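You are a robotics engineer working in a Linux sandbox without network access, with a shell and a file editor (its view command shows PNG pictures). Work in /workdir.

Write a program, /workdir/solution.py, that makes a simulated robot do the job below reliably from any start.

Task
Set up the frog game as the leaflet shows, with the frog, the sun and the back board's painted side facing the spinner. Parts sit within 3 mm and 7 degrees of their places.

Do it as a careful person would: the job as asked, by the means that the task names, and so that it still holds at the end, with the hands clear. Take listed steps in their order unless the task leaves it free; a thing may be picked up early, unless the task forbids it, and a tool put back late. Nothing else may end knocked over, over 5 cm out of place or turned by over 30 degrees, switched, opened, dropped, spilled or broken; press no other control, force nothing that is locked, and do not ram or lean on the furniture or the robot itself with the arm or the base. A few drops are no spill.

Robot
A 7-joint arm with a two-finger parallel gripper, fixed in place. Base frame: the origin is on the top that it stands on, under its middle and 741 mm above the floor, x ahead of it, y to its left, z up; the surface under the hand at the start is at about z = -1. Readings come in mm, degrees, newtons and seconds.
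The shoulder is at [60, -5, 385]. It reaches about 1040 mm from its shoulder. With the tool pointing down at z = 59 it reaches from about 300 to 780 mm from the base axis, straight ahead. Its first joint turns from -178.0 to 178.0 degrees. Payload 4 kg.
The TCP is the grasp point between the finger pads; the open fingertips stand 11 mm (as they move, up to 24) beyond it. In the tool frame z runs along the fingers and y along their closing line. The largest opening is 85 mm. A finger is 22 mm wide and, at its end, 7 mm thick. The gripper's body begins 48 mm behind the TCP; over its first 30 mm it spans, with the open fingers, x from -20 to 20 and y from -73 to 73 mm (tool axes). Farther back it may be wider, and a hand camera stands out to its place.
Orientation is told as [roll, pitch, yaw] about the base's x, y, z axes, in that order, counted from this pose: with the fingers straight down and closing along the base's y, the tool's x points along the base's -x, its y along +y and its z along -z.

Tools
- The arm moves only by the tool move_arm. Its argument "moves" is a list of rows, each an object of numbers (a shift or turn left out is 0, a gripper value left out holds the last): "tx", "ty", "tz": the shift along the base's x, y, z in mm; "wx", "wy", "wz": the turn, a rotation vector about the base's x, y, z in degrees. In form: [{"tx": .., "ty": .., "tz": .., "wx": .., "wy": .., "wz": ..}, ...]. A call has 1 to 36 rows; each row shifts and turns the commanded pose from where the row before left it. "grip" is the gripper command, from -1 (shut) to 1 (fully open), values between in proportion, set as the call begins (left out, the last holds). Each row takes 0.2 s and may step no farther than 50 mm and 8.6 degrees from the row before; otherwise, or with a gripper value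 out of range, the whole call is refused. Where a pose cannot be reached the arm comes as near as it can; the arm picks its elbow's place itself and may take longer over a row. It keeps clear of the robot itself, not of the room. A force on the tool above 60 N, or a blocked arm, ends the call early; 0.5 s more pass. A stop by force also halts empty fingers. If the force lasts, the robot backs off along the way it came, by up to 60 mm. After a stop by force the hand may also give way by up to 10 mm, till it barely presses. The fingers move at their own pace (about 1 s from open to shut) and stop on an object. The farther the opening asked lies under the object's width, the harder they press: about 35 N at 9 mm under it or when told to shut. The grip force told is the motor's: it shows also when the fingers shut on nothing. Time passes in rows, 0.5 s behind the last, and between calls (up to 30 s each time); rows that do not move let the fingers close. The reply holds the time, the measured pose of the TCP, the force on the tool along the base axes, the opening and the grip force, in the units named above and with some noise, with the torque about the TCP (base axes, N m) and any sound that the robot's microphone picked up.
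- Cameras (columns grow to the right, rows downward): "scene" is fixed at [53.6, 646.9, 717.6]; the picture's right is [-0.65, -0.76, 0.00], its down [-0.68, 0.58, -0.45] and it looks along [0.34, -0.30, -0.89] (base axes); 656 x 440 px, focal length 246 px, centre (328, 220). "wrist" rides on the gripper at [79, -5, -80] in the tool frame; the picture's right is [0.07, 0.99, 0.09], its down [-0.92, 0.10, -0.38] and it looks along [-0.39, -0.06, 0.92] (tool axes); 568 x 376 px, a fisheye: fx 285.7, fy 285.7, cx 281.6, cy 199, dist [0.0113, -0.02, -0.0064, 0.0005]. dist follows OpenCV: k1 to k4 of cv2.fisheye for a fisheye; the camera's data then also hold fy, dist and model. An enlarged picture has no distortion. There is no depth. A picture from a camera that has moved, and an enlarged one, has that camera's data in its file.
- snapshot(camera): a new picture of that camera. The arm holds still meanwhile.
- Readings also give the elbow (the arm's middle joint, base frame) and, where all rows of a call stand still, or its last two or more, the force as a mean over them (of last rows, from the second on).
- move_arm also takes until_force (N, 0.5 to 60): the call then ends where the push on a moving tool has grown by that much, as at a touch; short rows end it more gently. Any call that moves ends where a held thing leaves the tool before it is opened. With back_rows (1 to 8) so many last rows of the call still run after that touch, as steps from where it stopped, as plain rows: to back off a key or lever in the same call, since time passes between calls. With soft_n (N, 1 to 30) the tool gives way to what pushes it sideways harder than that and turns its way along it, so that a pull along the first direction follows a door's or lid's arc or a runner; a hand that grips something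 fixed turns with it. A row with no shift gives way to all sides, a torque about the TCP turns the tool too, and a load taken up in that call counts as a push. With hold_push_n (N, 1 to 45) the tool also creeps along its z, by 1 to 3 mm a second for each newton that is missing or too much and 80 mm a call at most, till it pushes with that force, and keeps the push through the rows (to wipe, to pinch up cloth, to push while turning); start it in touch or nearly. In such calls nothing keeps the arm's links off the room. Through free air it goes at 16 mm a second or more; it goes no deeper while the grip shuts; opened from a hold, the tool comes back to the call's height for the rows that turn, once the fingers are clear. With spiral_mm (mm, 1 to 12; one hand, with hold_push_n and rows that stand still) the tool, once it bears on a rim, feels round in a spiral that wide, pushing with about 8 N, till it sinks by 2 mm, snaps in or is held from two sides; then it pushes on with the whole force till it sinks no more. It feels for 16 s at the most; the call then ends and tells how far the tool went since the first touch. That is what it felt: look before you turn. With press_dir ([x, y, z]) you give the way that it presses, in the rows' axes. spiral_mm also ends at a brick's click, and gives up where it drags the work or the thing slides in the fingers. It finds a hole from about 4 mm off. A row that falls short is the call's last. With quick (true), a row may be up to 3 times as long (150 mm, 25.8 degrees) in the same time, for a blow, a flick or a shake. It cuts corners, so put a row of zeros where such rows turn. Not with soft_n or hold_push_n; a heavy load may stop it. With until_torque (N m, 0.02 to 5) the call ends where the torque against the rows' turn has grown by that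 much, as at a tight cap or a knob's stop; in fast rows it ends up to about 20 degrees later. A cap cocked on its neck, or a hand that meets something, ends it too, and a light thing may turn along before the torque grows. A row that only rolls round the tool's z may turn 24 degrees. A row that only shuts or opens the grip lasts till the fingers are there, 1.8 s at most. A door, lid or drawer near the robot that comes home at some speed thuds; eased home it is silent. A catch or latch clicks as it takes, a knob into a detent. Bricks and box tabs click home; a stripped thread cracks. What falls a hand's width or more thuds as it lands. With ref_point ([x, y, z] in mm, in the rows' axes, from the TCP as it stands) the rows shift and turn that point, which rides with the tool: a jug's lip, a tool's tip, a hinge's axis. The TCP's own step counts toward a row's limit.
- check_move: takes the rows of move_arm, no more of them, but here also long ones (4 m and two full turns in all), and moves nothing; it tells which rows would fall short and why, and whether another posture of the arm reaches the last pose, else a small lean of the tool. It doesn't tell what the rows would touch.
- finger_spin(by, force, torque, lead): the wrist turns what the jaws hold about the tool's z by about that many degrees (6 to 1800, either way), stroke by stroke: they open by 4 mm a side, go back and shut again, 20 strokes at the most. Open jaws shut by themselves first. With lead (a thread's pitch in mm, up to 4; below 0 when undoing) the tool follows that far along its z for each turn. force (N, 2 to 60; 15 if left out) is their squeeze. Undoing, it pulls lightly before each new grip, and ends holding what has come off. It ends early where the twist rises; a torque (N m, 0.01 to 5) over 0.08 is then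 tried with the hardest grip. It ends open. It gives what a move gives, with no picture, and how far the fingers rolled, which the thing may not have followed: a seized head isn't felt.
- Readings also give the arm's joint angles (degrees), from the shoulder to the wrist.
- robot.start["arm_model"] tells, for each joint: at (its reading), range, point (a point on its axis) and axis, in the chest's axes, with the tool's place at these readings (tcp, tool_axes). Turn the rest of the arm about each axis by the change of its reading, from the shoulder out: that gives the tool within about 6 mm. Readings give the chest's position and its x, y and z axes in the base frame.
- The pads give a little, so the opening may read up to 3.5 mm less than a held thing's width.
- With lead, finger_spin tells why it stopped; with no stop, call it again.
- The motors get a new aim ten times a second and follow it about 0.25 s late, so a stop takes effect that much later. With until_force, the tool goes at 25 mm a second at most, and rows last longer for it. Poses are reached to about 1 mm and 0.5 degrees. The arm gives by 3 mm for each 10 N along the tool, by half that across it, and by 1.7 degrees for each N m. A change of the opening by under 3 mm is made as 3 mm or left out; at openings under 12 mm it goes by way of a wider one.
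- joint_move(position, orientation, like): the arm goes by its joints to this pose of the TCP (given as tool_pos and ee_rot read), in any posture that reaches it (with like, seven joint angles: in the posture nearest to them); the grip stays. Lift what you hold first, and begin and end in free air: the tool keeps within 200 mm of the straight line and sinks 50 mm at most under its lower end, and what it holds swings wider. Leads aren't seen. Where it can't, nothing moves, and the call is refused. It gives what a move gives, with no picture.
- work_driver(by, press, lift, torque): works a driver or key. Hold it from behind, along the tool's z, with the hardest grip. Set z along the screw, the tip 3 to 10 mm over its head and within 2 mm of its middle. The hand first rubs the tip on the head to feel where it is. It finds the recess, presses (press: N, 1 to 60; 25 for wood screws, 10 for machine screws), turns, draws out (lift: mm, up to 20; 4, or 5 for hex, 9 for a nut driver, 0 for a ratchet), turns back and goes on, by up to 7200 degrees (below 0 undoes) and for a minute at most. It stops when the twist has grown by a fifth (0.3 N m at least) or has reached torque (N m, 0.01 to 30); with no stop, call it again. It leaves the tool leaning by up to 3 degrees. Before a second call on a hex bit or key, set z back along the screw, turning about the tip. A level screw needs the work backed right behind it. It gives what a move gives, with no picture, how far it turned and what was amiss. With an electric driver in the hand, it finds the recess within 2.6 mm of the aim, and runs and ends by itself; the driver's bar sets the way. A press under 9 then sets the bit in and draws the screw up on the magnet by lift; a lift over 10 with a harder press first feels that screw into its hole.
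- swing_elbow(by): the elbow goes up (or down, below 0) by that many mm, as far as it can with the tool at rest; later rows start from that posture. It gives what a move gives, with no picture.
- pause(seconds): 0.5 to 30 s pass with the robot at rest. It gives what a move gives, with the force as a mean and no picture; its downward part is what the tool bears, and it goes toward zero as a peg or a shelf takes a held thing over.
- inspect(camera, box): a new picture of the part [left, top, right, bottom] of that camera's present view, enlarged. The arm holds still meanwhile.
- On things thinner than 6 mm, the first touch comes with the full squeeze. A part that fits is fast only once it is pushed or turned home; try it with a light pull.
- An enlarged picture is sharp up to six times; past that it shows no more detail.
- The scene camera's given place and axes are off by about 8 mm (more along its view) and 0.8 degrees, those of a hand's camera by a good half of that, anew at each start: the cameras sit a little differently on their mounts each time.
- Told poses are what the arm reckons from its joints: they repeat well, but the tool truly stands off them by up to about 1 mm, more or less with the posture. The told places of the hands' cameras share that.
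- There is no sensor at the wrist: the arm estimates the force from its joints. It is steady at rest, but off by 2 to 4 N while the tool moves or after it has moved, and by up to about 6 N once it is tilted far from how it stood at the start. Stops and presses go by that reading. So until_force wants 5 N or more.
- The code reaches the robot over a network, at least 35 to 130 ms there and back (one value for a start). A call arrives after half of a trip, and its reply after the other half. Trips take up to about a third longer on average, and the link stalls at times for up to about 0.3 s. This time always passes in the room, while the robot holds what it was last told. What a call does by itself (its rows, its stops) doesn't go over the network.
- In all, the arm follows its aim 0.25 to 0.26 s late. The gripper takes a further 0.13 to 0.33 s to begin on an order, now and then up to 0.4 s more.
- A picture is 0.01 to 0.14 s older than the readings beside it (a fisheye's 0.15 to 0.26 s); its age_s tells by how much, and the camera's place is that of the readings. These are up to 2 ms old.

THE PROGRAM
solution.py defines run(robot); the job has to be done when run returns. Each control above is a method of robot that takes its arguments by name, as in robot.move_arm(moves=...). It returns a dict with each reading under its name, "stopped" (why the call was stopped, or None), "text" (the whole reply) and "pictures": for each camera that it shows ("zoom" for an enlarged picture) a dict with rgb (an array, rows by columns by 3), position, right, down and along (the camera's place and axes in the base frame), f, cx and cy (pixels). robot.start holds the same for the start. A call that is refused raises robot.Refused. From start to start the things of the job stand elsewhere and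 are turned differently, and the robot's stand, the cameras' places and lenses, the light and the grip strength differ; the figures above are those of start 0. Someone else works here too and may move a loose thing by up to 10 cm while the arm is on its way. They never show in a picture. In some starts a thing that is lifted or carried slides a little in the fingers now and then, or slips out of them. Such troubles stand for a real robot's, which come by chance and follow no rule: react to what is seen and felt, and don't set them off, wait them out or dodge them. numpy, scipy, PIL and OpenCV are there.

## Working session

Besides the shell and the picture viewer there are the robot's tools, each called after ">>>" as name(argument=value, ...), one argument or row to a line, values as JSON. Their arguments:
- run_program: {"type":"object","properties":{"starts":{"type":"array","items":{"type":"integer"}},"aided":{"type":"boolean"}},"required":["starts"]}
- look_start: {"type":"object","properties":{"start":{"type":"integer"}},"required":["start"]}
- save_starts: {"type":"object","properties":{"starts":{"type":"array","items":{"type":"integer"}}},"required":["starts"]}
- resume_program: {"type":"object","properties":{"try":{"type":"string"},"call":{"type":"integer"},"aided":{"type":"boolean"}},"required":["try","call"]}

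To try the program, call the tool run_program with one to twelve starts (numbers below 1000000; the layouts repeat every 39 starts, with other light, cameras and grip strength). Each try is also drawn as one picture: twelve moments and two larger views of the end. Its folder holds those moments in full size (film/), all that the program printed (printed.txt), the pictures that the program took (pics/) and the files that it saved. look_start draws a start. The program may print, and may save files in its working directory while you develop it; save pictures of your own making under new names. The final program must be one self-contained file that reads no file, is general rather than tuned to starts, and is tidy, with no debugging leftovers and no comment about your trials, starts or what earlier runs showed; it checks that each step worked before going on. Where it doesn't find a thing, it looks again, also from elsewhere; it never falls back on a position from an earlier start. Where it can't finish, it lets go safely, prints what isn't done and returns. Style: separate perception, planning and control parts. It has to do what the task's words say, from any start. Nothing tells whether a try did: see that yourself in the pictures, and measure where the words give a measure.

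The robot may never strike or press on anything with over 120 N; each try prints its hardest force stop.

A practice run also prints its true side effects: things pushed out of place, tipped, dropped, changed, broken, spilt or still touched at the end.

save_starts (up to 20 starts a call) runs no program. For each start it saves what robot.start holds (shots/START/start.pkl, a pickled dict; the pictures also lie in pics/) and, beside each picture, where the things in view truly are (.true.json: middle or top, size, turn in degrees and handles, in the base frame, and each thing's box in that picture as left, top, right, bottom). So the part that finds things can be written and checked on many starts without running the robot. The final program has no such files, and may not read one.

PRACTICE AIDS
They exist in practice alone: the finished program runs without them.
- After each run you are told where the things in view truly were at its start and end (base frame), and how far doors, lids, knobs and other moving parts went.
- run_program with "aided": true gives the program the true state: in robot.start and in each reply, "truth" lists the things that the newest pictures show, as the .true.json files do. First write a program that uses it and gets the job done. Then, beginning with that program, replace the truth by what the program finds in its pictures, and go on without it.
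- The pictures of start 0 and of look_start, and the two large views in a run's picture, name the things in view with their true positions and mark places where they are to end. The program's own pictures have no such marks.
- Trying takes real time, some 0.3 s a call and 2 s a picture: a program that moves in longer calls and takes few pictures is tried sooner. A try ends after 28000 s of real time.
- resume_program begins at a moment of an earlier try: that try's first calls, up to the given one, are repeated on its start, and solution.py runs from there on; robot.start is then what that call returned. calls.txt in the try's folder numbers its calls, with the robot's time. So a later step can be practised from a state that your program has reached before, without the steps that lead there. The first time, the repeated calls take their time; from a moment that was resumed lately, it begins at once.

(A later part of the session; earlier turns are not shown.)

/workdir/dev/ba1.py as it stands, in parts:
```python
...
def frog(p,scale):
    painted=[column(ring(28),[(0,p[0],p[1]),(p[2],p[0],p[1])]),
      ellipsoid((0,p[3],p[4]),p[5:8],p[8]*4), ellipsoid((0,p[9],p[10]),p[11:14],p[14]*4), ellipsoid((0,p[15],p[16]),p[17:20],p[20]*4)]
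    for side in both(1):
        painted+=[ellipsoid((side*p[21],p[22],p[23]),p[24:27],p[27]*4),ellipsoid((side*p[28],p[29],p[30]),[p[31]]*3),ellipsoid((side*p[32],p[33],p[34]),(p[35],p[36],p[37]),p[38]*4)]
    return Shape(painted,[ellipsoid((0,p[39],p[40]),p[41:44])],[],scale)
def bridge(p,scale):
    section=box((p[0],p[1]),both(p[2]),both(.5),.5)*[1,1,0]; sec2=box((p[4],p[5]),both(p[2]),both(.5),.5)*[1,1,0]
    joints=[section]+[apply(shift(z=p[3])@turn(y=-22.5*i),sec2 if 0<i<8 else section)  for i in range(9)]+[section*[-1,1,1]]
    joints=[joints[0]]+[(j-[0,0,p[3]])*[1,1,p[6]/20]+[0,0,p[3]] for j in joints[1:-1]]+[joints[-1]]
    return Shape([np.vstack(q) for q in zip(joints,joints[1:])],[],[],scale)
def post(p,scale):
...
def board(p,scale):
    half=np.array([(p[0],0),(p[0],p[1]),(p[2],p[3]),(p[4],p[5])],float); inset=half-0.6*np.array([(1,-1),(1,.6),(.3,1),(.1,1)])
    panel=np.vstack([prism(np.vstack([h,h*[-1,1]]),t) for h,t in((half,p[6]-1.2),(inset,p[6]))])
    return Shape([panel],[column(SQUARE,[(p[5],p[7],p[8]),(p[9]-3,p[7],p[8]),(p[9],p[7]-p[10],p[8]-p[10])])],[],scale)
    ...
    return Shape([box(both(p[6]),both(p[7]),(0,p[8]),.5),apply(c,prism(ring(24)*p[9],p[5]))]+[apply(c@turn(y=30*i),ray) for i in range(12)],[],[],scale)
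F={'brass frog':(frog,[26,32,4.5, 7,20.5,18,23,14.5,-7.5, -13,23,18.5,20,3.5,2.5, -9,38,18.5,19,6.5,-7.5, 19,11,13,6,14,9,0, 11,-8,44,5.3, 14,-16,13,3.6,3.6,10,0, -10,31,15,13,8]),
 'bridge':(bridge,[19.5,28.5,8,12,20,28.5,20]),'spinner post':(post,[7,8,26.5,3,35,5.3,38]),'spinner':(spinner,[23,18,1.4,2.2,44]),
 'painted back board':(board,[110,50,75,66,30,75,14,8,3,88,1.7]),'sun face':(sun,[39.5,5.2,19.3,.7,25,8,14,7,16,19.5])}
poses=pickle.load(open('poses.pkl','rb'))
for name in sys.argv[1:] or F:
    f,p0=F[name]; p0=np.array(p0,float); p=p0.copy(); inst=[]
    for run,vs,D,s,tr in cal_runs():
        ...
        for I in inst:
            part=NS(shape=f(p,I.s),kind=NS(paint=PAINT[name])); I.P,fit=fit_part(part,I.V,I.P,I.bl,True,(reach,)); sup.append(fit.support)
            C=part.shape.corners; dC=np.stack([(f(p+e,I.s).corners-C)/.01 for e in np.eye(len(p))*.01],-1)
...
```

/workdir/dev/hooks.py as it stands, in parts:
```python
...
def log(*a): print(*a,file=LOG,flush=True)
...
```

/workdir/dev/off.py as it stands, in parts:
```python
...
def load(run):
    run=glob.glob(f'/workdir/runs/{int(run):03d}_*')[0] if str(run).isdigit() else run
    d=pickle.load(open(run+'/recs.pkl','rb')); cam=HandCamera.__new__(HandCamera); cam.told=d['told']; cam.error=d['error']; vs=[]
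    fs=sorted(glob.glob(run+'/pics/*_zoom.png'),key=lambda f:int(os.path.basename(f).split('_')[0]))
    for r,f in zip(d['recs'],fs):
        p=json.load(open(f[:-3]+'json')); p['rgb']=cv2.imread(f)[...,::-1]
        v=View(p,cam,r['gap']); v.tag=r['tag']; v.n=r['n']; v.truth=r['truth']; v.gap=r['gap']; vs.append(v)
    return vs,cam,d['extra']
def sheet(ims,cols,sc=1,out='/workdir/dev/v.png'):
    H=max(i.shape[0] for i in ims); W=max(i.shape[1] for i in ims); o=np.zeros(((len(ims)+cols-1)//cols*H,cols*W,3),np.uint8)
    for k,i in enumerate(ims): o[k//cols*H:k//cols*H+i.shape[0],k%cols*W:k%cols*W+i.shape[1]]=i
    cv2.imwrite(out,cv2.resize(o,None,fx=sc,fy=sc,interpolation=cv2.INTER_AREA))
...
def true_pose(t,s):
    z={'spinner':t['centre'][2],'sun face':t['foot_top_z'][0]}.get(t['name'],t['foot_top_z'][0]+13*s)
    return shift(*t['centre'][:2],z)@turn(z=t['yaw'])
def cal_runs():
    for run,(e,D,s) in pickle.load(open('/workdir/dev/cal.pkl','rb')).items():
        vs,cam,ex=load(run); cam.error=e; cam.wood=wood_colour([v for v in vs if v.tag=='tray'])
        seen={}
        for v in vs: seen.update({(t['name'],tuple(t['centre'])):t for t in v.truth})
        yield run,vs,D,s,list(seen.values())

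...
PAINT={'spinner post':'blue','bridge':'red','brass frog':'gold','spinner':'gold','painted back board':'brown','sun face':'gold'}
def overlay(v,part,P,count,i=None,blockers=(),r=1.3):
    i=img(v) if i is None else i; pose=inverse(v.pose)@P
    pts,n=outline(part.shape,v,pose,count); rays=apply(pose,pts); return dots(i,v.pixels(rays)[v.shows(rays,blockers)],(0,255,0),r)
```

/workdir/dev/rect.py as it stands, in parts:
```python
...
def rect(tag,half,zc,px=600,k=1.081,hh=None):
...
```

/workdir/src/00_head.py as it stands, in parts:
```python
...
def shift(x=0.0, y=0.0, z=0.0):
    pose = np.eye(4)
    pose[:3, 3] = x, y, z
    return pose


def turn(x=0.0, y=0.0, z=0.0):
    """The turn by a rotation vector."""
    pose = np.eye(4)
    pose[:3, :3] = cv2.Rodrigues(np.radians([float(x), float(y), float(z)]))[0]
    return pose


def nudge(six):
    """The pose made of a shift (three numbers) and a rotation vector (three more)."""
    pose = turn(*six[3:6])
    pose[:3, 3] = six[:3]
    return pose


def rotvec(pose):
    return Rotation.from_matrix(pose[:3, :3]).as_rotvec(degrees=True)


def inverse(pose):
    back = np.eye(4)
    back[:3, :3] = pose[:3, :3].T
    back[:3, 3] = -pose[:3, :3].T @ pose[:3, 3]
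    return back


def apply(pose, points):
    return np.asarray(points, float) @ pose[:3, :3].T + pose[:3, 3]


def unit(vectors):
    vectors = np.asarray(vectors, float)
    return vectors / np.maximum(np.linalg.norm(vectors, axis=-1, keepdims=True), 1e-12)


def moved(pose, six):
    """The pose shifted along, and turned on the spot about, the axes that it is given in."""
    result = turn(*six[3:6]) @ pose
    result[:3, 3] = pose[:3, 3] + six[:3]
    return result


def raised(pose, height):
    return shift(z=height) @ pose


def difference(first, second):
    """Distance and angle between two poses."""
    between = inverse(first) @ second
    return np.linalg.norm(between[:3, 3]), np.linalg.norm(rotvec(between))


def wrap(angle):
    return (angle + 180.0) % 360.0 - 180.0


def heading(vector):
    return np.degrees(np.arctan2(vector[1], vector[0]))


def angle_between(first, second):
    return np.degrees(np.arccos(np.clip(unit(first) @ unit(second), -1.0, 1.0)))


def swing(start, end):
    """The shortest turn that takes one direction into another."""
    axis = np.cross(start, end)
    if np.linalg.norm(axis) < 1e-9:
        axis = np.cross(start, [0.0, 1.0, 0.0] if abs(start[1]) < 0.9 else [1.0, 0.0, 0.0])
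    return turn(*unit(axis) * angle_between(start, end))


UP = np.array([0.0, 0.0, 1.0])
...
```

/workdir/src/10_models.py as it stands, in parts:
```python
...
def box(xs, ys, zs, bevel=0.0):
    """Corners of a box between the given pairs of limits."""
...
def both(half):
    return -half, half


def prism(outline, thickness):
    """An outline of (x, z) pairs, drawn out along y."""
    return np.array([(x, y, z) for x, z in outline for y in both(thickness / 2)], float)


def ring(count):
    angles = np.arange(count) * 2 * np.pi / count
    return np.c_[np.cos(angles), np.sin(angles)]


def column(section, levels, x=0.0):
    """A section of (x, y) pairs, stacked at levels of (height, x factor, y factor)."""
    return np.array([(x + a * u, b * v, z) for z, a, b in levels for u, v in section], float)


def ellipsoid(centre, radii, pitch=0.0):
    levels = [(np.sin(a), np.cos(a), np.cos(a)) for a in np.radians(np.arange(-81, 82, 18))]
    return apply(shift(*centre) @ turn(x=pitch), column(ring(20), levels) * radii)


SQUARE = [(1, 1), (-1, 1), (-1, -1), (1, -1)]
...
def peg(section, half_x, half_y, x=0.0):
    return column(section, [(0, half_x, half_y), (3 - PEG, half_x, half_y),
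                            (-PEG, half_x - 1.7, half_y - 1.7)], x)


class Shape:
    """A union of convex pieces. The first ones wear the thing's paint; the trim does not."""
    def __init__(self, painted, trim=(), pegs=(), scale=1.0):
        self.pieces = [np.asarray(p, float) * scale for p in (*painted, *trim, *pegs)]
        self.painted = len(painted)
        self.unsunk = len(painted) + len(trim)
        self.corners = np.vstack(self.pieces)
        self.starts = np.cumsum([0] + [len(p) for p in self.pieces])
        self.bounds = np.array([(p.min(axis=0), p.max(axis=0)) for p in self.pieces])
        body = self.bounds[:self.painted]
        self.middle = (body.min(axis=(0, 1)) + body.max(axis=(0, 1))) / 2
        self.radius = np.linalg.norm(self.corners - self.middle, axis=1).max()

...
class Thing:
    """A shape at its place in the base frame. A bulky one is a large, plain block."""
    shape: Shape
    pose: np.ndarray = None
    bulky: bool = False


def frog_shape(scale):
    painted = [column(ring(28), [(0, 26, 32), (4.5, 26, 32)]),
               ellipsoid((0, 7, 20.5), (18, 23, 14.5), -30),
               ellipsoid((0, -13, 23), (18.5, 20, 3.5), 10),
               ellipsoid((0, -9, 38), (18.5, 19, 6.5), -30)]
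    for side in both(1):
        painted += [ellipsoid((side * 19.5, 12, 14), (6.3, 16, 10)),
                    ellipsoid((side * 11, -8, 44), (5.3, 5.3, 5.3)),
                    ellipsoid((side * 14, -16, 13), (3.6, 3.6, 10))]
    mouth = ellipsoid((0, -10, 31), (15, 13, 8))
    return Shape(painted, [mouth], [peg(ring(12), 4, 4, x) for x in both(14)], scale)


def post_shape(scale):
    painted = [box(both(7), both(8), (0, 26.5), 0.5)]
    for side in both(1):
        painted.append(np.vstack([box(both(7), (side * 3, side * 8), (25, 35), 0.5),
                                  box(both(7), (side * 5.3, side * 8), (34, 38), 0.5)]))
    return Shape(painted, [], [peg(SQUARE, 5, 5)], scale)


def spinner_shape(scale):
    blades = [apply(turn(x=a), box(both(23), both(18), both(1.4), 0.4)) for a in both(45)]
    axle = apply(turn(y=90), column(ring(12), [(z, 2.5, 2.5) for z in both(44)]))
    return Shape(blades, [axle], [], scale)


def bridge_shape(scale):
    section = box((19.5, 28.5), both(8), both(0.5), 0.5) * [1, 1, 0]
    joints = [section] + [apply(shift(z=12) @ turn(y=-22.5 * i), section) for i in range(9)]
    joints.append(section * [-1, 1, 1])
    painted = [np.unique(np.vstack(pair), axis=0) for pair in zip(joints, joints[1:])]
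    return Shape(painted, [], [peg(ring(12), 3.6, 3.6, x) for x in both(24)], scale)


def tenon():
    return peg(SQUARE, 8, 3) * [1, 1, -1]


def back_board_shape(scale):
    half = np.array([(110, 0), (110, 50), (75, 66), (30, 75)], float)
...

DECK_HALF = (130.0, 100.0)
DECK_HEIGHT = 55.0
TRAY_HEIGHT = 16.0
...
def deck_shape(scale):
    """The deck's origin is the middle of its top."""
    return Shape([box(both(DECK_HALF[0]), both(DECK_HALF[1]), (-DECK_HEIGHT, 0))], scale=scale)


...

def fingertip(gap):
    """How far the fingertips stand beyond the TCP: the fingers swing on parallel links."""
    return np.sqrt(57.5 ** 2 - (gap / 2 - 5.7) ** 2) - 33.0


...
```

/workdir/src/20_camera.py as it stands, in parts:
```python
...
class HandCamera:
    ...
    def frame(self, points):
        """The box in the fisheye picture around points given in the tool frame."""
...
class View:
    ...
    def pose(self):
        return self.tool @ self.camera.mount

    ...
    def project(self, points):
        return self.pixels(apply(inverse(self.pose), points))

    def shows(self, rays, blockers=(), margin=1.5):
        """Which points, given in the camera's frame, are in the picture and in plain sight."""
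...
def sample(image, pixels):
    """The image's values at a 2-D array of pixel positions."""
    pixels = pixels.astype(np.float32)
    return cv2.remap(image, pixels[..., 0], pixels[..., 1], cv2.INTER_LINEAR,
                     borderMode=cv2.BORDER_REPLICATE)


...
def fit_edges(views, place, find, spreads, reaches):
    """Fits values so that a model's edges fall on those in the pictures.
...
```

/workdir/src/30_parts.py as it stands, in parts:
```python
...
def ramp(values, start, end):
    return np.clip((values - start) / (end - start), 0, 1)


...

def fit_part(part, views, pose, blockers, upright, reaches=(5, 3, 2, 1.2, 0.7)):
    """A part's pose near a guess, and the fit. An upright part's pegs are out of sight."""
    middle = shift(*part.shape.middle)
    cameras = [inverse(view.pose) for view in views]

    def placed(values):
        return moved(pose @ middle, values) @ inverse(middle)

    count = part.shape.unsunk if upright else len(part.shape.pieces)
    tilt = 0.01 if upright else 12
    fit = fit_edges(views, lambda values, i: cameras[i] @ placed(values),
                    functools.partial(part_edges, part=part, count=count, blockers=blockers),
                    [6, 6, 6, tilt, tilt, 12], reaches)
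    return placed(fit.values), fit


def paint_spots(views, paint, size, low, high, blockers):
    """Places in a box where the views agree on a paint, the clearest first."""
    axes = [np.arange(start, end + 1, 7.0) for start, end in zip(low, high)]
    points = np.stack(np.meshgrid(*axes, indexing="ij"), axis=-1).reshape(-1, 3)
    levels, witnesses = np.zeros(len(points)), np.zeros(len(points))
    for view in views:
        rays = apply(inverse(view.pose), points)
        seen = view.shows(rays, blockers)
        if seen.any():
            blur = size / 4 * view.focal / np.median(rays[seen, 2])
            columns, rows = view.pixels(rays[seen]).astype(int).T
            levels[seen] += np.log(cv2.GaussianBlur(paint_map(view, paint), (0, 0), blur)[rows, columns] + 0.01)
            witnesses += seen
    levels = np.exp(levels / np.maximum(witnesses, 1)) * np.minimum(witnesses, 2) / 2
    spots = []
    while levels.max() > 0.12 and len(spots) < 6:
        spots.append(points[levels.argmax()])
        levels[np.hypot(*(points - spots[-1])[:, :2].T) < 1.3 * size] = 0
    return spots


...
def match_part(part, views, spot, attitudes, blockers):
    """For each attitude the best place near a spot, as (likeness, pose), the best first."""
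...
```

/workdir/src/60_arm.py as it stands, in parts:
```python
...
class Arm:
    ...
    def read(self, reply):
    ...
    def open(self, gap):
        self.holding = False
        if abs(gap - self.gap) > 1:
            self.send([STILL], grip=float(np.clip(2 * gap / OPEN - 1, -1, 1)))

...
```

```bash
cd /workdir/dev && python3 - <<'E'
s=open('ba1.py').read()
s=s.replace("""    section=box((p[0],p[1]),both(p[2]),both(.5),.5)*[1,1,0]; sec2=box((p[4],p[5]),both(p[2]),both(.5),.5)*[1,1,0]
    joints=[section]+[apply(shift(z=p[3])@turn(y=-22.5*i),sec2 if 0<i<8 else section)  for i in range(9)]+[section*[-1,1,1]]
    joints=[joints[0]]+[(j-[0,0,p[3]])*[1,1,p[6]/20]+[0,0,p[3]] for j in joints[1:-1]]+[joints[-1]]
""","""    sec=lambda a,b: box((a,b),both(p[2]),both(.5),.5)*[1,1,0]
    joints=[sec(p[0],p[1])]+[apply(shift(z=p[3])@turn(y=-22.5*i),sec(p[4+min(i,8-i)],p[9+min(i,8-i)]))  for i in range(9)]+[sec(p[0],p[1])*[-1,1,1]]
""").replace("[19.5,28.5,8,12,20,28.5,20]","[19.5,28.5,8,12,19.5,21,22,23,23,28.5,28.5,28.5,28.5,28.5]")
s=s.replace("inset=half-0.6*np","inset=half-p[11]*np").replace("p[6]-1.2","p[6]-2*p[11]").replace("88,1.7]","88,1.7,1.2]")
s=s.replace("column(ring(28),[(0,p[0],p[1]),(p[2],p[0],p[1])])","column(ring(28),[(0,p[0],p[1]),(p[2],p[0]-p[44],p[1]-p[44])])").replace("15,13,8])","15,13,8,0])")
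s=s.replace("part=NS(shape=f(p,I.s),kind=NS(paint=PAINT[name])); I.P,fit=fit_part(part,I.V,I.P,I.bl,True,(reach,)); sup.append(fit.support)","part=NS(shape=f(p,I.s),kind=NS(paint=PAINT[name])); I.P,fit=fit_part(part,I.V,I.P,I.bl,True,(reach,)); sup.append(fit.support); I.part=part")
s=s.replace("            K=HH","""            dz=I.P[2,3]-I.D[2,3]+39*I.s
            if abs(dz)<2.5: HH[n+2,n+2]+=400; gg[n+2]+=400*dz
            K=HH""")
s=s.replace("for name in sys","ims=[]\nfor name in sys")
s+="    ims+=[overlay(v,I.part,I.P,I.part.shape.unsunk,blockers=I.bl,r=.8) for I in (inst[3],inst[5]) for v in I.V[::2]]\nsheet(ims,4,.8)\n"
open('ba1.py','w').write(s)
E
python3 ba1.py "brass frog" bridge "painted back board"
```

```text
brass frog [0.95 0.93 0.97 0.97 0.96 0.92 0.93 0.98]
   [26.03, 32.59, 4.42, 6.7, 20.28, 18.18, 24.92, 13.2, -6.68, -16.18, 21.94, 19.13, 17.05, 2.72, 2.5, -10.98, 38.22, 19.11, 18.01, 1.92, -8.13, 18.58, 11.18, 13.28, 6.83, 14.82, 9.09, -3.99, 10.88, -8.29, 43.69, 5.75, 14.0, -16.0, 13.0, 3.6, 3.6, 10.0, 0.0, -10.0, 31.0, 15.0, 13.0, 8.0, 0.05]
   sd [0.  0.  0.1 0.4 0.6 0.3 0.3 0.7 0.3 0.2 0.2 0.1 0.2 1.9 0.3 0.  0.1 0.  0.1 0.6 0.1 0.  0.1 0.1 0.1 0.1 0.2 0.1 0.1 0.1 0.1 0.1 3.  3.  3.  3.  3.  3.  3.  3.  3.  3.  3.  3.  0. ]
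   z/s [15.6 16.1 16.  15.8 16.2 16.2 16.2 15.5]
bridge [0.99 1.   0.95 0.98 0.99 0.99 0.98 0.96 0.99 1.   0.98 1.   0.99 0.92 0.99 1.  ]
   [19.74, 28.4, 7.92, 11.74, 19.62, 19.95, 21.27, 23.06, 23.74, 28.49, 28.45, 28.55, 28.65, 28.61]
   sd [0.  0.  0.  0.1 0.  0.  0.1 0.1 0.1 0.  0.  0.  0.1 0.1]
   z/s [16.  15.8 16.3 16.3 16.2 16.  15.8 16.4 16.1 16.1 15.9 16.1 16.  15.6 15.9 15.9]
painted back board [0.91 0.85 0.94 0.9  0.92 0.9  0.83 0.94]
   [110.17, 50.45, 76.73, 66.65, 29.69, 76.27, 13.17, 7.53, 2.41, 88.69, 2.16, 1.62]
   sd [0.  0.1 0.4 0.1 0.4 0.1 0.  0.1 0.2 0.2 0.1 0. ]
   z/s [16.  15.8 16.2 15.8 15.7 16.3 16.1 16.4]
```

View /workdir/dev/v.png

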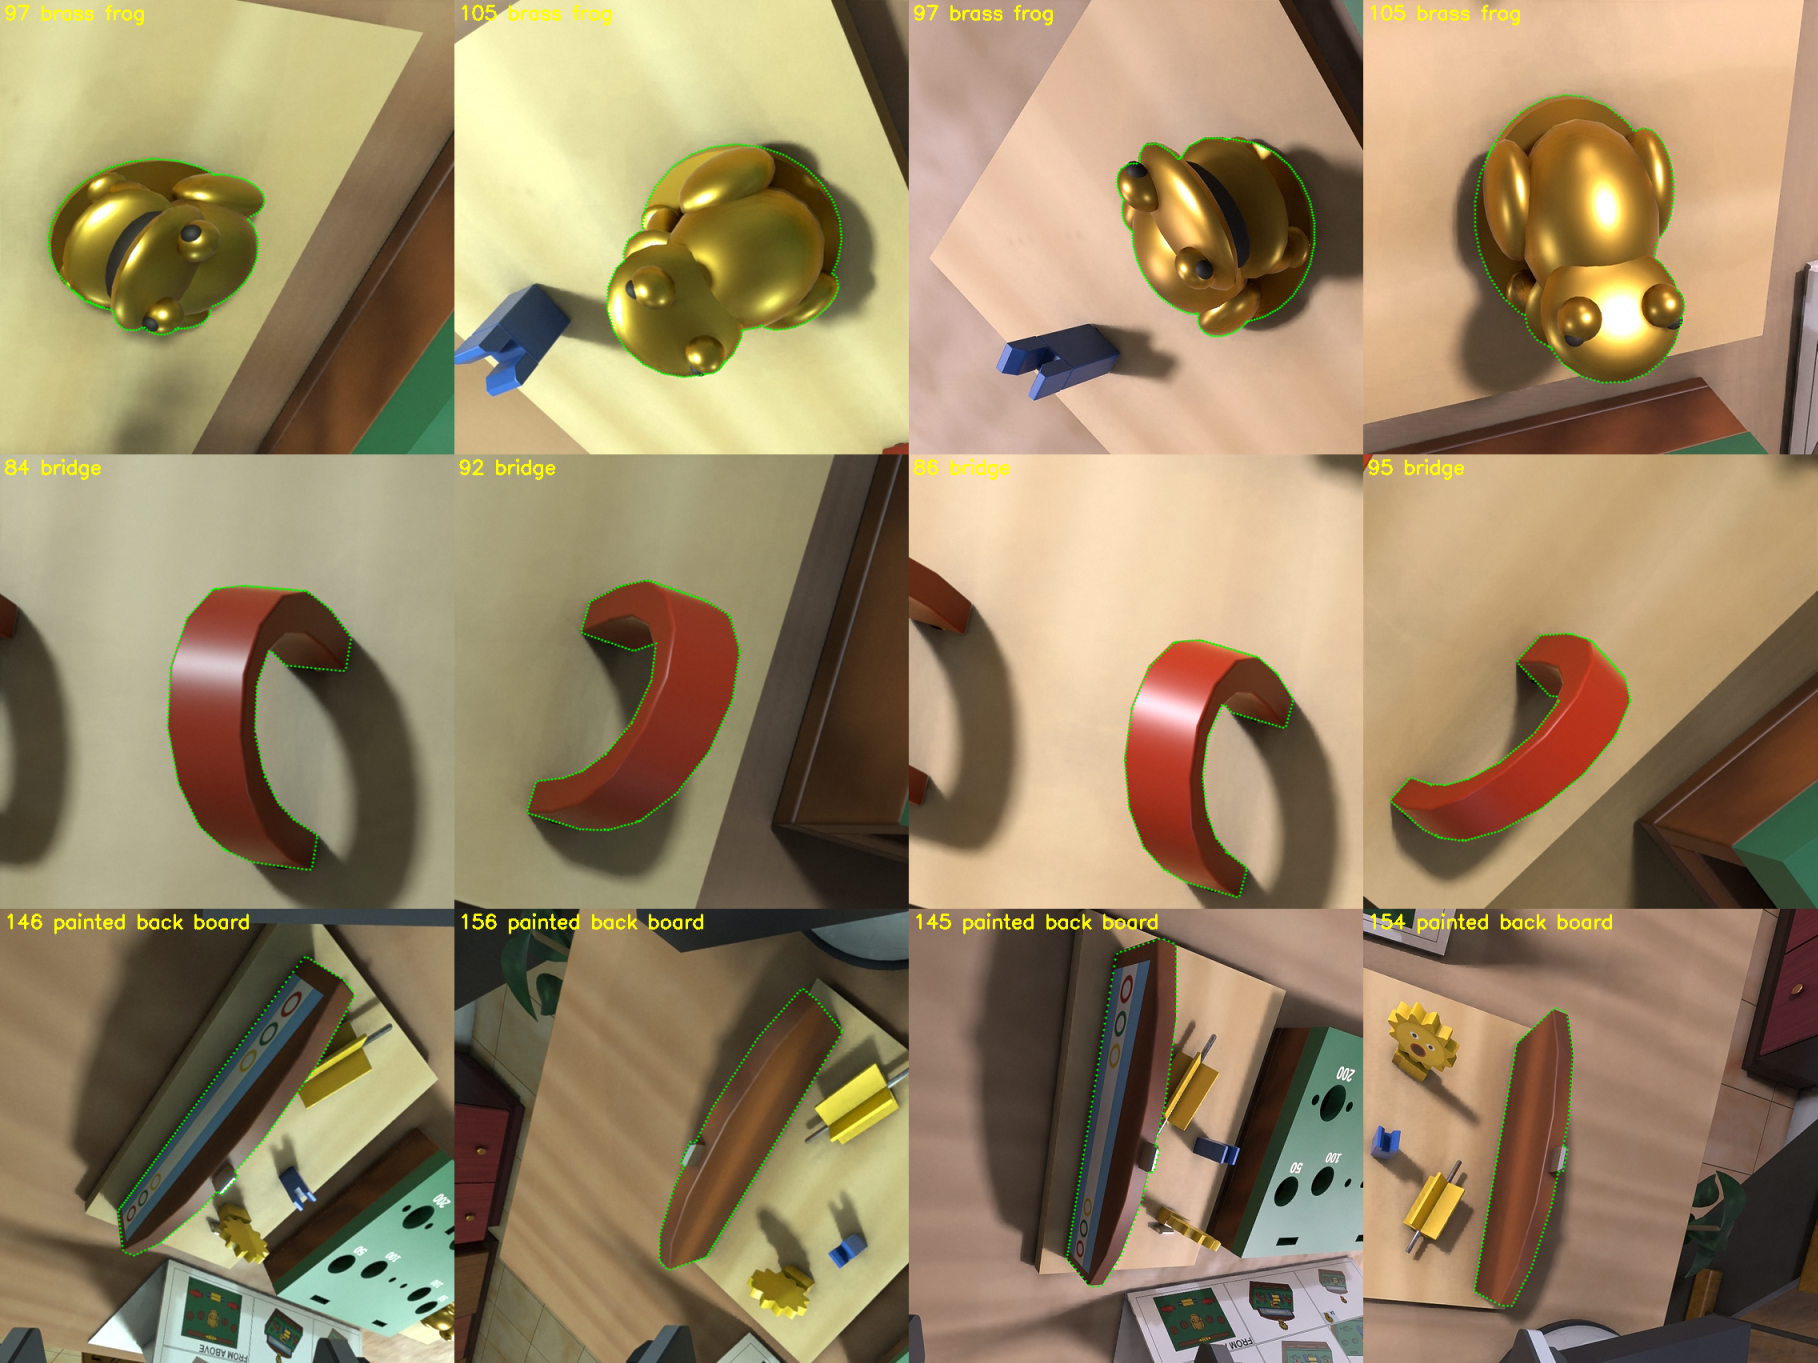

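```bash
cd /workdir && python3 - <<'E'
p='src/10_models.py'; s=open(p).read()
a=s.index('def frog_shape'); b=s.index('DECK_HALF =')
s=s[:a]+'''def frog_shape(scale):
    painted = [column(ring(28), [(0, 26, 32.5), (4.5, 26, 32.5)]),
               ellipsoid((0, 6.7, 20.3), (18.2, 24.9, 13.2), -27),
               ellipsoid((0, -16.2, 22), (19.1, 17, 3.2), 10),
               ellipsoid((0, -11, 38.2), (19, 17.8, 3.5), -32)]
    for side in both(1):
        painted += [ellipsoid((side * 18.6, 11.2, 13.3), (6.8, 14.8, 9.1), -16),
                    ellipsoid((side * 10.9, -8.3, 43.7), (5.7, 5.7, 5.7)),
                    ellipsoid((side * 14, -16, 13), (3.6, 3.6, 10))]
    mouth = ellipsoid((0, -10, 30), (15, 13, 7))
    return Shape(painted, [mouth], [peg(ring(12), 4, 4, x) for x in both(14)], scale)


def post_shape(scale):
    painted = [box(both(7), both(8), (0, 26), 0.5)]
    for side in both(1):
        painted.append(np.vstack([box(both(7), (side * 2.9, side * 8), (25, 34.4), 0.5),
                                  box(both(7), (side * 5.3, side * 8), (34, 38.1), 0.5)]))
    return Shape(painted, [], [peg(SQUARE, 5, 5)], scale)


def spinner_shape(scale):
    blades = [apply(turn(x=a), box(both(23.5), both(18), both(1.5), 0.4)) for a in both(45)]
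    axle = apply(turn(y=90), column(ring(12), [(z, 2.3, 2.3) for z in both(43.8)]))
    return Shape(blades, [axle], [], scale)


def bridge_shape(scale):
    def section(inner):
        return box((inner, 28.5), both(8), both(0.5), 0.5) * [1, 1, 0]

    inners = [19.6, 20, 21.3, 23.1, 23.7, 23.1, 21.3, 20, 19.6]
    arch = [apply(shift(z=11.8) @ turn(y=-22.5 * i), section(r)) for i, r in enumerate(inners)]
    joints = [section(19.6), *arch, section(19.6) * [-1, 1, 1]]
    painted = [np.unique(np.vstack(pair), axis=0) for pair in zip(joints, joints[1:])]
    return Shape(painted, [], [peg(ring(12), 3.6, 3.6, x) for x in both(24)], scale)


def tenon():
    return peg(SQUARE, 7.8, 2.7) * [1, 1, -1]


def back_board_shape(scale):
    half = np.array([(110, 0), (110, 50), (76, 66), (30, 75.4)], float)
    inset = half - [(1, -1), (1, 0.6), (0.3, 1), (0.1, 1)]
    panel = np.vstack([prism(np.vstack([h, h * [-1, 1]]), t) for h, t in ((half, 11.7), (inset, 13.7))])
    return Shape([panel], [tenon() + [0, 0, 75.3]], [peg(SQUARE, 15, 4, x) for x in both(70)], scale)


def sun_shape(scale):
    centre = shift(z=39.5)
    ray = prism([(-5, 19), (5, 19), (0.4, 25.8), (-0.4, 25.8), (0, 0)], 8)
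    painted = [box(both(14), both(7), (0, 15.8), 0.5), apply(centre, prism(ring(24) * 20, 8))]
    painted += [apply(centre @ turn(y=30 * i), ray) for i in range(12)]
    return Shape(painted, [], [], scale)


'''+s[b:]
open(p,'w').write(s)
E
cd dev && cat > t6.py <<'E'
from off import *
poses=pickle.load(open('poses.pkl','rb')); ims=[]; ims2=[]
for run,vs,D,s,tr in cal_runs():
    for t in tr:
        k=(run,t['name'],tuple(t['centre']))
        if t['name'] in('sun face','painted back board'):
            P=poses[k]; sun=t['name']=='sun face'
            V=[v for v in vs if v.tag==t['name']]
            v=max(V,key=lambda v:-unit(v.pose[:3,3]-t['centre'])@P[:3,1])
            x,z=np.meshgrid(np.arange(-30,30,.25),np.arange(70,0,-.25)) if sun else np.meshgrid(np.arange(-120,120,.5),np.arange(90,-5,-.5))
            pts=apply(P,np.dstack([x,x*0-(4 if sun else 7),z])*s)
            i=np.ascontiguousarray(sample(v.rgb,v.project(pts))[...,::-1].astype('u1')); g=40 if sun else 20; i[::g,::4]=255; i[::4,::g]=255
            (ims if sun else ims2).append(i)
cv2.imwrite('v.png',np.vstack([np.hstack(ims),np.hstack(ims2[:4]),np.hstack(ims2[4:])]))
E
python3 t6.py
```

```text
(no output)
```

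View /workdir/dev/v.png

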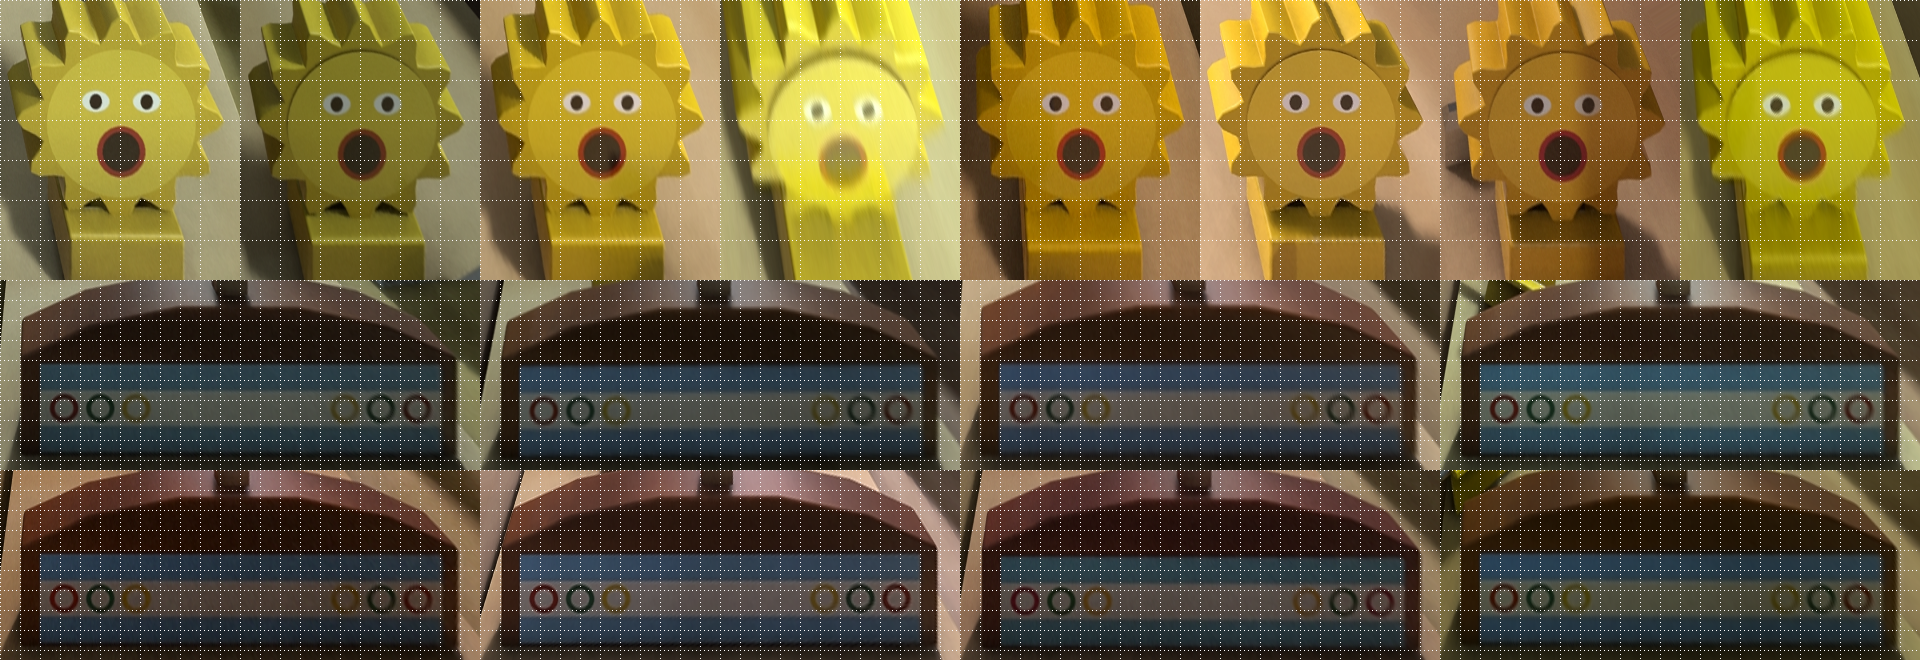

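```bash
cd /workdir && ls src && grep -c "inners" src/10_models.py && cat > src/15_kinds.py <<'E'
@dataclass(frozen=True)
class Grip:
    """A place to pinch a part: the point midway between the pads, their line and their gap.

    depths tell how far past the point the fingertips may go, the best first. Flat pads set a
    part square unless it is rounded.
    """
    point: tuple
    axis: tuple
    width: float
    depths: tuple
    cost: float = 0.0
    rounded: bool = False


@dataclass(eq=False)
class Kind:
    """A kind of part. symmetries are the turns that leave it the same.

    On a part whose outline is the same from both sides, marks holds (x, y, z) points that are
    painted on the front, and as many plain ones.
    """
    name: str
    make: callable
    paint: str
    symmetries: list
    grips: list
    marks: tuple = None


ALONG, ACROSS = (1, 0, 0), (0, 1, 0)
ONE_WAY, TWO_WAYS = [turn()], [turn(), turn(z=180)]

FROG = Kind("frog", frog_shape, "gold", ONE_WAY,
            [Grip((0, 9, 13.3), ALONG, 51, (7, 4), rounded=True),
             Grip((0, -16, 30), ALONG, 38, (11, 6), 1.5, rounded=True)])
POST = Kind("post", post_shape, "blue", TWO_WAYS,
            [Grip((0, 0, 25), ALONG, 14, (6, 3, 0)), Grip((0, 0, 25), ACROSS, 16, (6, 3, 0))])
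SPINNER = Kind("spinner", spinner_shape, "gold",
               [end @ turn(x=roll) for end in TWO_WAYS for roll in range(0, 360, 90)],
               [Grip((x, 0, 0), ACROSS, 27.4, (12, 8, 0), abs(x) / 10) for x in (0, -8, 8)])
BRIDGE = Kind("bridge", bridge_shape, "red", TWO_WAYS,
              [Grip((0, 0, 37), ACROSS, 16, (9, 5)), Grip((0, 0, 8), ALONG, 57, (5, 2.5, 0), 1.0)]
              + [Grip((x, 0, 29), ACROSS, 16, (8, 4), 1.5) for x in both(18)])
BACK_BOARD = Kind("back board", back_board_shape, "brown", ONE_WAY,
                  [Grip((x, 0, 60), ACROSS, 14, (12, 6), abs(x) / 15) for x in (0, -30, 30)],
                  tuple([(x, -7, z) for x in range(-60, 61, 15)] for z in (41, 57)))
SUN = Kind("sun", sun_shape, "gold", ONE_WAY,
           [Grip((0, 0, 48), ACROSS, 8.3, (8, 2))]
           + [Grip((0, 0, 39.5), tuple(turn(y=a)[:3, 0]), 50, (9, 4, 0, -2), 2.0) for a in both(15)],
           tuple([(x, -4, z) for x in both(half) for z in (30.5, 32, 33.5)] for half in (1.5, 11)))


@dataclass(eq=False)
class Seat:
    """A place on the deck as the leaflet shows it: the part's origin in the deck's frame."""
    name: str
    kind: Kind
    place: tuple


SEATS = [Seat("frog", FROG, (0, 18, 0)),
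         Seat("left post", POST, (-33, -60, 0)),
         Seat("right post", POST, (33, -60, 0)),
         Seat("spinner", SPINNER, (0, -60, 28.6)),
         Seat("left bridge", BRIDGE, (-89, -50, 0)),
         Seat("right bridge", BRIDGE, (89, -50, 0)),
         Seat("back board", BACK_BOARD, (0, 83, 0)),
         Seat("sun", SUN, (0, 83, 75.3))]


@dataclass(eq=False)
class Part(Thing):
    """One of the game's parts; its pose is None while its place is unknown."""
    kind: Kind = None
    last_seen: np.ndarray = None


E
python3 - <<'E'
p='/workdir/src/10_models.py'; s=open(p).read()
s=s.replace('''    bulky: bool = False
''','''    bulky: bool = False

    @property
    def middle(self):
        return apply(self.pose, self.shape.middle)

    @property
    def corners(self):
        return apply(self.pose, self.shape.corners)
''')
s=s.replace('''def fingertip(gap):''','''def rectangle(half_x, half_y):
    return np.pad(np.multiply(SQUARE, [half_x, half_y]), ((0, 0), (0, 1)))


TRAY_TOP = rectangle(90, 125) + [0, 0, TRAY_HEIGHT]
LEAFLET_FACE = apply(turn(x=63), rectangle(210, 148.5) + [0, 148.5, 0])


def tray_shape(scale, holder):
    """A tray's origin is on the table; one of them bears a holder for the sun."""
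    return Shape([np.vstack([TRAY_TOP, TRAY_TOP * [1, 1, 0]])],
                 [tenon() + [-20, 75, TRAY_HEIGHT]] * holder, scale=scale)


def leaflet_shape():
    """The room that the leaflet and its prop take up, from the middle of its lower edge."""
    room = np.vstack([LEAFLET_FACE, LEAFLET_FACE * [1, 1.45, 0]])
    return Shape([(room[:, None] + box(both(8), both(8), both(8))).reshape(-1, 3)])


TABLE = Shape([box(both(1500), both(1500), (-200, 0))])
STAND = Shape([box((-100, 142), (-120, 250), (0, 104)), column(ring(12), [(0, 60, 60), (450, 60, 60)], 60)])


def fingertip(gap):''')
open(p,'w').write(s)

p='/workdir/src/30_parts.py'; s=open(p).read()
a=s.index('def fit_part'); b=s.index('def paint_spots')
s=s[:a]+'''def tilt_of(pose):
    return angle_between(pose[:3, 2], UP)


def fit_part(part, views, pose, blockers, tilt=12.0, reaches=(5, 3, 2, 1.2, 0.7)):
    """A part's pose near a guess, and the fit; tilt is the doubt about how it leans."""
    middle = shift(*part.shape.middle)
    cameras = [inverse(view.pose) for view in views]

    def placed(values):
        return moved(pose @ middle, values) @ inverse(middle)

    count = part.shape.unsunk if tilt_of(pose) < 30 else len(part.shape.pieces)
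    fit = fit_edges(views, lambda values, i: cameras[i] @ placed(values),
                    functools.partial(part_edges, part=part, count=count, blockers=blockers),
                    [6, 6, 6, tilt, tilt, 12], reaches)
    return placed(fit.values), fit


def settle_part(part, views, pose, blockers):
    """Fits a part freely, then as standing upright if it nearly does; gives pose and support."""
    wide = max(5.0, part.shape.radius / 10)
    pose, fit = fit_part(part, views, pose, blockers, reaches=np.geomspace(wide, 0.7, 6))
    pose = min((pose @ same for same in part.kind.symmetries), key=lambda p: round(tilt_of(p)))
    if tilt_of(pose) < 3.0:
        middle = shift(*part.shape.middle)
        level = moved(pose @ middle, np.r_[0, 0, 0, rotvec(swing(pose[:3, 2], UP))]) @ inverse(middle)
        level, level_fit = fit_part(part, views, level, blockers, 0.01, (1.5, 0.7))
        if level_fit.support > fit.support - 0.08:
            return level, level_fit.support
    return pose, fit.support


def fit_held(part, view, hold, grip_point, rounded):
    """A held part's pose in the tool frame, near a guess, and the support for it."""
    pivot = shift(*grip_point)
    from_tool = inverse(view.camera.mount)

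    def placed(values):
        return pivot @ nudge(values) @ inverse(pivot) @ hold

    askew = 4.0 if rounded else 0.4
    fit = fit_edges([view], lambda values, _: from_tool @ placed(values),
                    functools.partial(part_edges, part=part, count=len(part.shape.pieces), blockers=()),
                    [3, 0.4, 3, askew, 6, askew], (6, 4, 2.5, 1.5, 1, 0.6))
    return placed(fit.values), fit.support


def front_votes(part, views, pose, blockers):
    """Above 0 if the views show the painted side where the pose has it, below if opposite."""
    votes = 0.0
    for (vote, side), view in itertools.product(zip((1, -1), TWO_WAYS), views):
        marked, plain = (apply(inverse(view.pose) @ pose @ side, np.multiply(points, part.shape.scale))
                         for points in part.kind.marks)
        seen = view.shows(marked, blockers) & view.shows(plain, blockers)
        facing = unit(marked.mean(axis=0)) @ (inverse(view.pose) @ pose @ side)[:3, 1]
        if facing > 0.25 and seen.mean() > 0.6:
            colours = np.log(sample(view.rgb, view.pixels(np.array([marked[seen], plain[seen]]))) + 8)
            bluer = np.median(np.subtract(*(colours[..., 2] - colours[..., 0])))
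            votes += vote * facing * (2 if bluer > 0.28 else -1 if abs(bluer) < 0.14 else 0)
    return votes


'''+s[b:]
s+='''def attitudes_of(kind, upright):
    """Turns of a part to try: standing upright, or else lying in any way."""
    if upright:
        return [turn(z=yaw) for yaw in range(0, 360 if kind is FROG else 180, 6)]
    same = kind.symmetries if kind.marks is None else TWO_WAYS
    ups = []
    for up in unit(sorted(itertools.product(range(-2, 3), repeat=3), key=np.count_nonzero)[1:]):
        if all(angle_between(twin[:3, :3] @ up, other) > 17 for twin in same for other in ups):
            ups.append(up)
    return [turn(z=yaw) @ swing(up, UP) for up in ups for yaw in range(0, 360, 15)]


def locate(part, views, spot, blockers, upright):
    """The pose near a spot that best explains the views, as (quality from 0 to 1, pose)."""
    best, tried = (0.0, None), []
    matches = match_part(part, views, spot, attitudes_of(part.kind, upright), blockers)
    for likeness, pose in matches:
        if likeness < max(0.25, matches[0][0] - 0.15) or len(tried) == (3 if upright else 12):
            break
        if all(difference(pose, other)[1] > 25 for other in tried):
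            tried.append(pose)
            pose, support = settle_part(part, views, pose, blockers)
            best = max(best, (support * ramp(likeness, 0.0, 0.4), pose), key=lambda found: found[0])
    return best


# ======================================================================================
# Perception: the trays and the leaflet
# ======================================================================================

def edge_distances(view):
    """For each of 12 directions, how many pixels it is to an edge that runs that way."""
    colours = cv2.GaussianBlur(np.log(view.rgb + 8), (0, 0), 1.3) * 500
    rates = [cv2.Sobel(colours, cv2.CV_32F, *order) for order in ((1, 0), (0, 1))]
    channel = np.hypot(*rates).argmax(axis=2)[..., None]
    across, down = (np.take_along_axis(rate, channel, 2)[..., 0].astype(np.int16) for rate in rates)
    edges = cv2.Canny(across, down, 45, 90, L2gradient=True) > 0
    ways = np.degrees(np.arctan2(across, -down))
    return np.array([cv2.distanceTransform(
        np.uint8(~(edges & (np.abs(wrap(2 * (ways - way))) < 26))), cv2.DIST_L2, 3)
        for way in range(0, 180, 15)])


def spot_outline(views, polygon, guess):
    """The pose on the table, near a guess, at which a polygon's sides lie on picture edges."""
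    sides = np.repeat(np.roll(polygon, -1, axis=0) - polygon, 10, axis=0)
    points = np.repeat(polygon, 10, axis=0) + sides * np.tile(np.linspace(0.05, 0.95, 10), 4)[:, None]
    maps = [edge_distances(view) for view in views]
    for step, count, turns in ((8.0, 17, range(-30, 31, 3)), (2.0, 5, range(-3, 4))):
        ticks = np.arange(-count, count + 1) * step
        shifts = np.array(list(itertools.product(ticks, ticks, [0])))
        options = []
        for pose in (guess @ turn(z=yaw) for yaw in turns):
            score = np.zeros(len(shifts))
            for view, distances in zip(views, maps):
                pixels, ahead = (view.project(apply(pose, points + lead * sides) + shifts[:, None])
                                 for lead in (0, 0.01))
                way = np.round(heading((ahead - pixels).T).T / 15).astype(int) % 12
                inside = np.all((pixels > 0) & (pixels < view.size - 1), axis=-1)
                columns, rows = np.moveaxis(pixels.astype(int) * inside[..., None], -1, 0)
                slack = 1.2 * step * view.focal / np.linalg.norm(view.pose[:3, 3] - pose[:3, 3])
                nearness = ramp(distances[way, rows, columns], slack, 0)
                score += np.where(inside, nearness, 0.2).sum(axis=1)
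            options.append((score.max(), shift(*shifts[score.argmax()]) @ pose))
        guess = max(options, key=lambda option: option[0])[1]
    return guess


'''
open(p,'w').write(s)
p='/workdir/src/10_models.py'; s=open(p).read()
s=s.replace("        self.painted = len(painted)\n","        self.scale = scale\n        self.painted = len(painted)\n")
open(p,'w').write(s)
p='/workdir/dev/off.py'; s=open(p).read()
s+='''KIND={'spinner post':POST,'bridge':BRIDGE,'brass frog':FROG,'spinner':SPINNER,'painted back board':BACK_BOARD,'sun face':SUN}
def mk(kind,s,pose=None): return Part(kind.make(s),pose,kind=kind)
'''
open(p,'w').write(s)
E
cd dev && cat > t7.py <<'E'
from off import *
ims=[]; rect=[]
for run,vs,D,s,tr in cal_runs():
    T=raised(D,-55*s); z=T[2,3]; deck=Thing(deck_shape(s),D,True)
    t0=time.time(); lv=[v for v in vs if v.tag=='leaflet']; L=spot_outline(lv,LEAFLET_FACE,T@shift(25,150)); leaf=Thing(leaflet_shape(),L,True)
    q=[t for t in tr if 'leaflet' in t['name']][0]
    print(run[-8:],'leaflet',apply(inverse(L),q['centre']).round(),round(wrap(heading(L[:3,0])-q['yaw'])),round(time.time()-t0,1))
    tv=[v for v in vs if v.tag=='tray']
    for side,V in((-1,tv[:3]),(1,tv[3:])):
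        t0=time.time(); Y=spot_outline(V,TRAY_TOP*s,T@shift(side*260*s)); q=[t for t in tr if t['name']==('frog board' if side<0 else 'spinner board')][0]
        line=f"  tray {apply(inverse(Y),q['centre']).round()[:2]} {wrap(heading(Y[:3,0])-q['yaw']):.0f} {time.time()-t0:.1f}s"
        if side>0:
            x,y=np.meshgrid(np.arange(-100,100,1.),np.arange(130,-130,-1.)); i=np.ascontiguousarray(sample(V[0].rgb,V[0].project(apply(Y,np.dstack([x,y,x*0+16])*s)))[...,::-1].astype('u1')); i[10::20,::4]=255; i[::4,::20]=255; rect.append(i)
        C=apply(T,[side*265,-20,0]); t0=time.time()
        for kind in (FROG,POST,SPINNER,BRIDGE,BACK_BOARD,SUN):
            part=mk(kind,s); line+=' | '+kind.name[:4]
            for spot in paint_spots(V,kind.paint,min(part.shape.radius,60),C-[230,230,-8],C+[230,230,75],[deck,leaf]):
                ql,P=locate(part,V,spot,[deck,leaf],True)
                if P is None: continue
                e=min(difference(P,true_pose(t,s))[0] for t in tr if KIND.get(t['name']) is kind)
                line+=f' {ql:.2f}'+('*' if e<3 else '')
                if kind.marks and e<3:
                    t=[t for t in tr if KIND.get(t['name']) is kind][0]
                    line+=f'(v{front_votes(part,V,P,[deck,leaf])*(1 if difference(P,true_pose(t,s))[1]<90 else -1):.1f})'
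        print(line,f'{time.time()-t0:.0f}s')
sheet(rect,8)
E
python3 t7.py
```

```text
00_head.py
10_models.py
20_camera.py
30_parts.py
40_motion.py
60_arm.py
2
1_start4 leaflet [ -3.  94. 132.] 0 0.2
  tray [-2.  0.] -0 0.5s | frog 0.89* | post 0.86* | spin 0.41 | brid 0.93* 0.91* | back 0.03 | sun 0.40 3s
  tray [-0.  0.] -0 0.5s | frog 0.29 0.13 | post 0.96* | spin 0.84* 0.25 | brid | back 0.95*(v0.6) 0.95*(v0.6) 0.80 0.50 | sun 0.41 0.91*(v0.4) 5s
2_start0 leaflet [ -8.  91. 132.] 4 0.2
  tray [-2.  1.] 0 0.5s | frog 0.90* | post 0.81* | spin 0.30 | brid 0.90* 0.93* | back | sun 0.33 0.35 0.38 4s
  tray [39.  0.] 0 0.5s | frog 0.37 0.15 | post 0.91* | spin 0.88* 0.28 | brid | back 0.86*(v0.6) 0.85*(v0.6) 0.55 0.77*(v0.6) | sun 0.58 0.88*(v0.8) 0.30 5s
_start11 leaflet [  7.  79. 132.] 1 0.2
  tray [1. 0.] 1 0.5s | frog 0.90* | post 0.91* | spin 0.37 | brid 0.91* 0.93* | back 1.00 | sun 0.46 4s
  tray [ 1. -1.] 1 0.5s | frog 0.31 0.20 | post 0.89* | spin 0.85* 0.26 | brid | back 0.95*(v0.9) 0.96*(v0.9) 0.96*(v0.9) 0.17 0.25 | sun 0.54 0.92*(v0.5) 0.31 5s
_start12 leaflet [ -6.  93. 132.] 4 0.2
  tray [1. 0.] -0 0.5s | frog 0.91* | post 0.92* | spin 0.30 | brid 0.96* 0.92* | back | sun 0.37 0.35 3s
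  tray [1. 0.] -0 0.6s | frog 0.14 0.27 | post 0.85* | spin 0.21 0.85* | brid | back 0.93*(v0.6) 0.93*(v0.6) 0.45 0.93*(v0.6) | sun 0.93*(v0.5) 0.55 0.29 5s
2_start2 leaflet [ -3.  95. 132.] 0 0.2
  tray [-1.  1.] -0 0.6s | frog 0.87* | post 0.81* | spin 0.34 | brid 0.94* 0.93* | back 0.37 0.04 | sun 0.34 0.34 4s
  tray [0. 1.] -0 0.6s | frog 0.23 0.15 | post 0.79* | spin 0.90* 0.27 | brid 0.21 0.23 | back 0.98*(v0.6) 0.98*(v0.6) 0.57 0.20 0.31 | sun 0.51 0.91*(v0.0) 5s
_start21 leaflet [ -6.  90. 133.] 2 0.2
  tray [0. 1.] 0 0.6s | frog 0.93* | post 0.89* | spin 0.29 | brid 0.94* 0.92* | back 0.15 | sun 0.41 0.39 0.34 4s
  tray [-1.  1.] 0 0.4s | frog 0.27 0.12 | post 0.74 | spin 0.94* 0.23 | brid | back 0.94*(v0.6) 0.94*(v0.6) 0.94*(v0.6) 0.60 | sun 0.59 0.92*(v1.2) 0.43 3s
_start26 leaflet [ -2.  94. 133.] 0 0.2
  tray [2. 0.] 0 0.5s | frog 0.83* | post 0.89* | spin 0.36 | brid 0.91* 0.92* | back 0.15 0.44 | sun 0.47 0.37 4s
  tray [23.  1.] 0 0.6s | frog 0.43 0.16 | post 0.91* | spin 0.89* 0.21 | brid 0.18 0.17 | back 0.96*(v0.6) 0.96*(v0.6) 0.61 0.36 | sun 0.49 0.87*(v0.7) 0.36 5s
_start30 leaflet [ -6.  89. 132.] 3 0.2
  tray [-1.  1.] -0 0.5s | frog 0.93* 0.29 | post 0.91* | spin 0.32 0.25 | brid 0.94* 0.95* | back | sun 0.35 0.34 0.41 4s
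  tray [-0.  1.] -0 0.5s | frog 0.26 0.16 0.28 | post 0.91* | spin 0.92* 0.23 | brid | back 0.91*(v0.9) 0.91*(v0.9) 0.44 0.91*(v0.9) | sun 0.45 0.86*(v0.4) 0.49 0.36 6s
```

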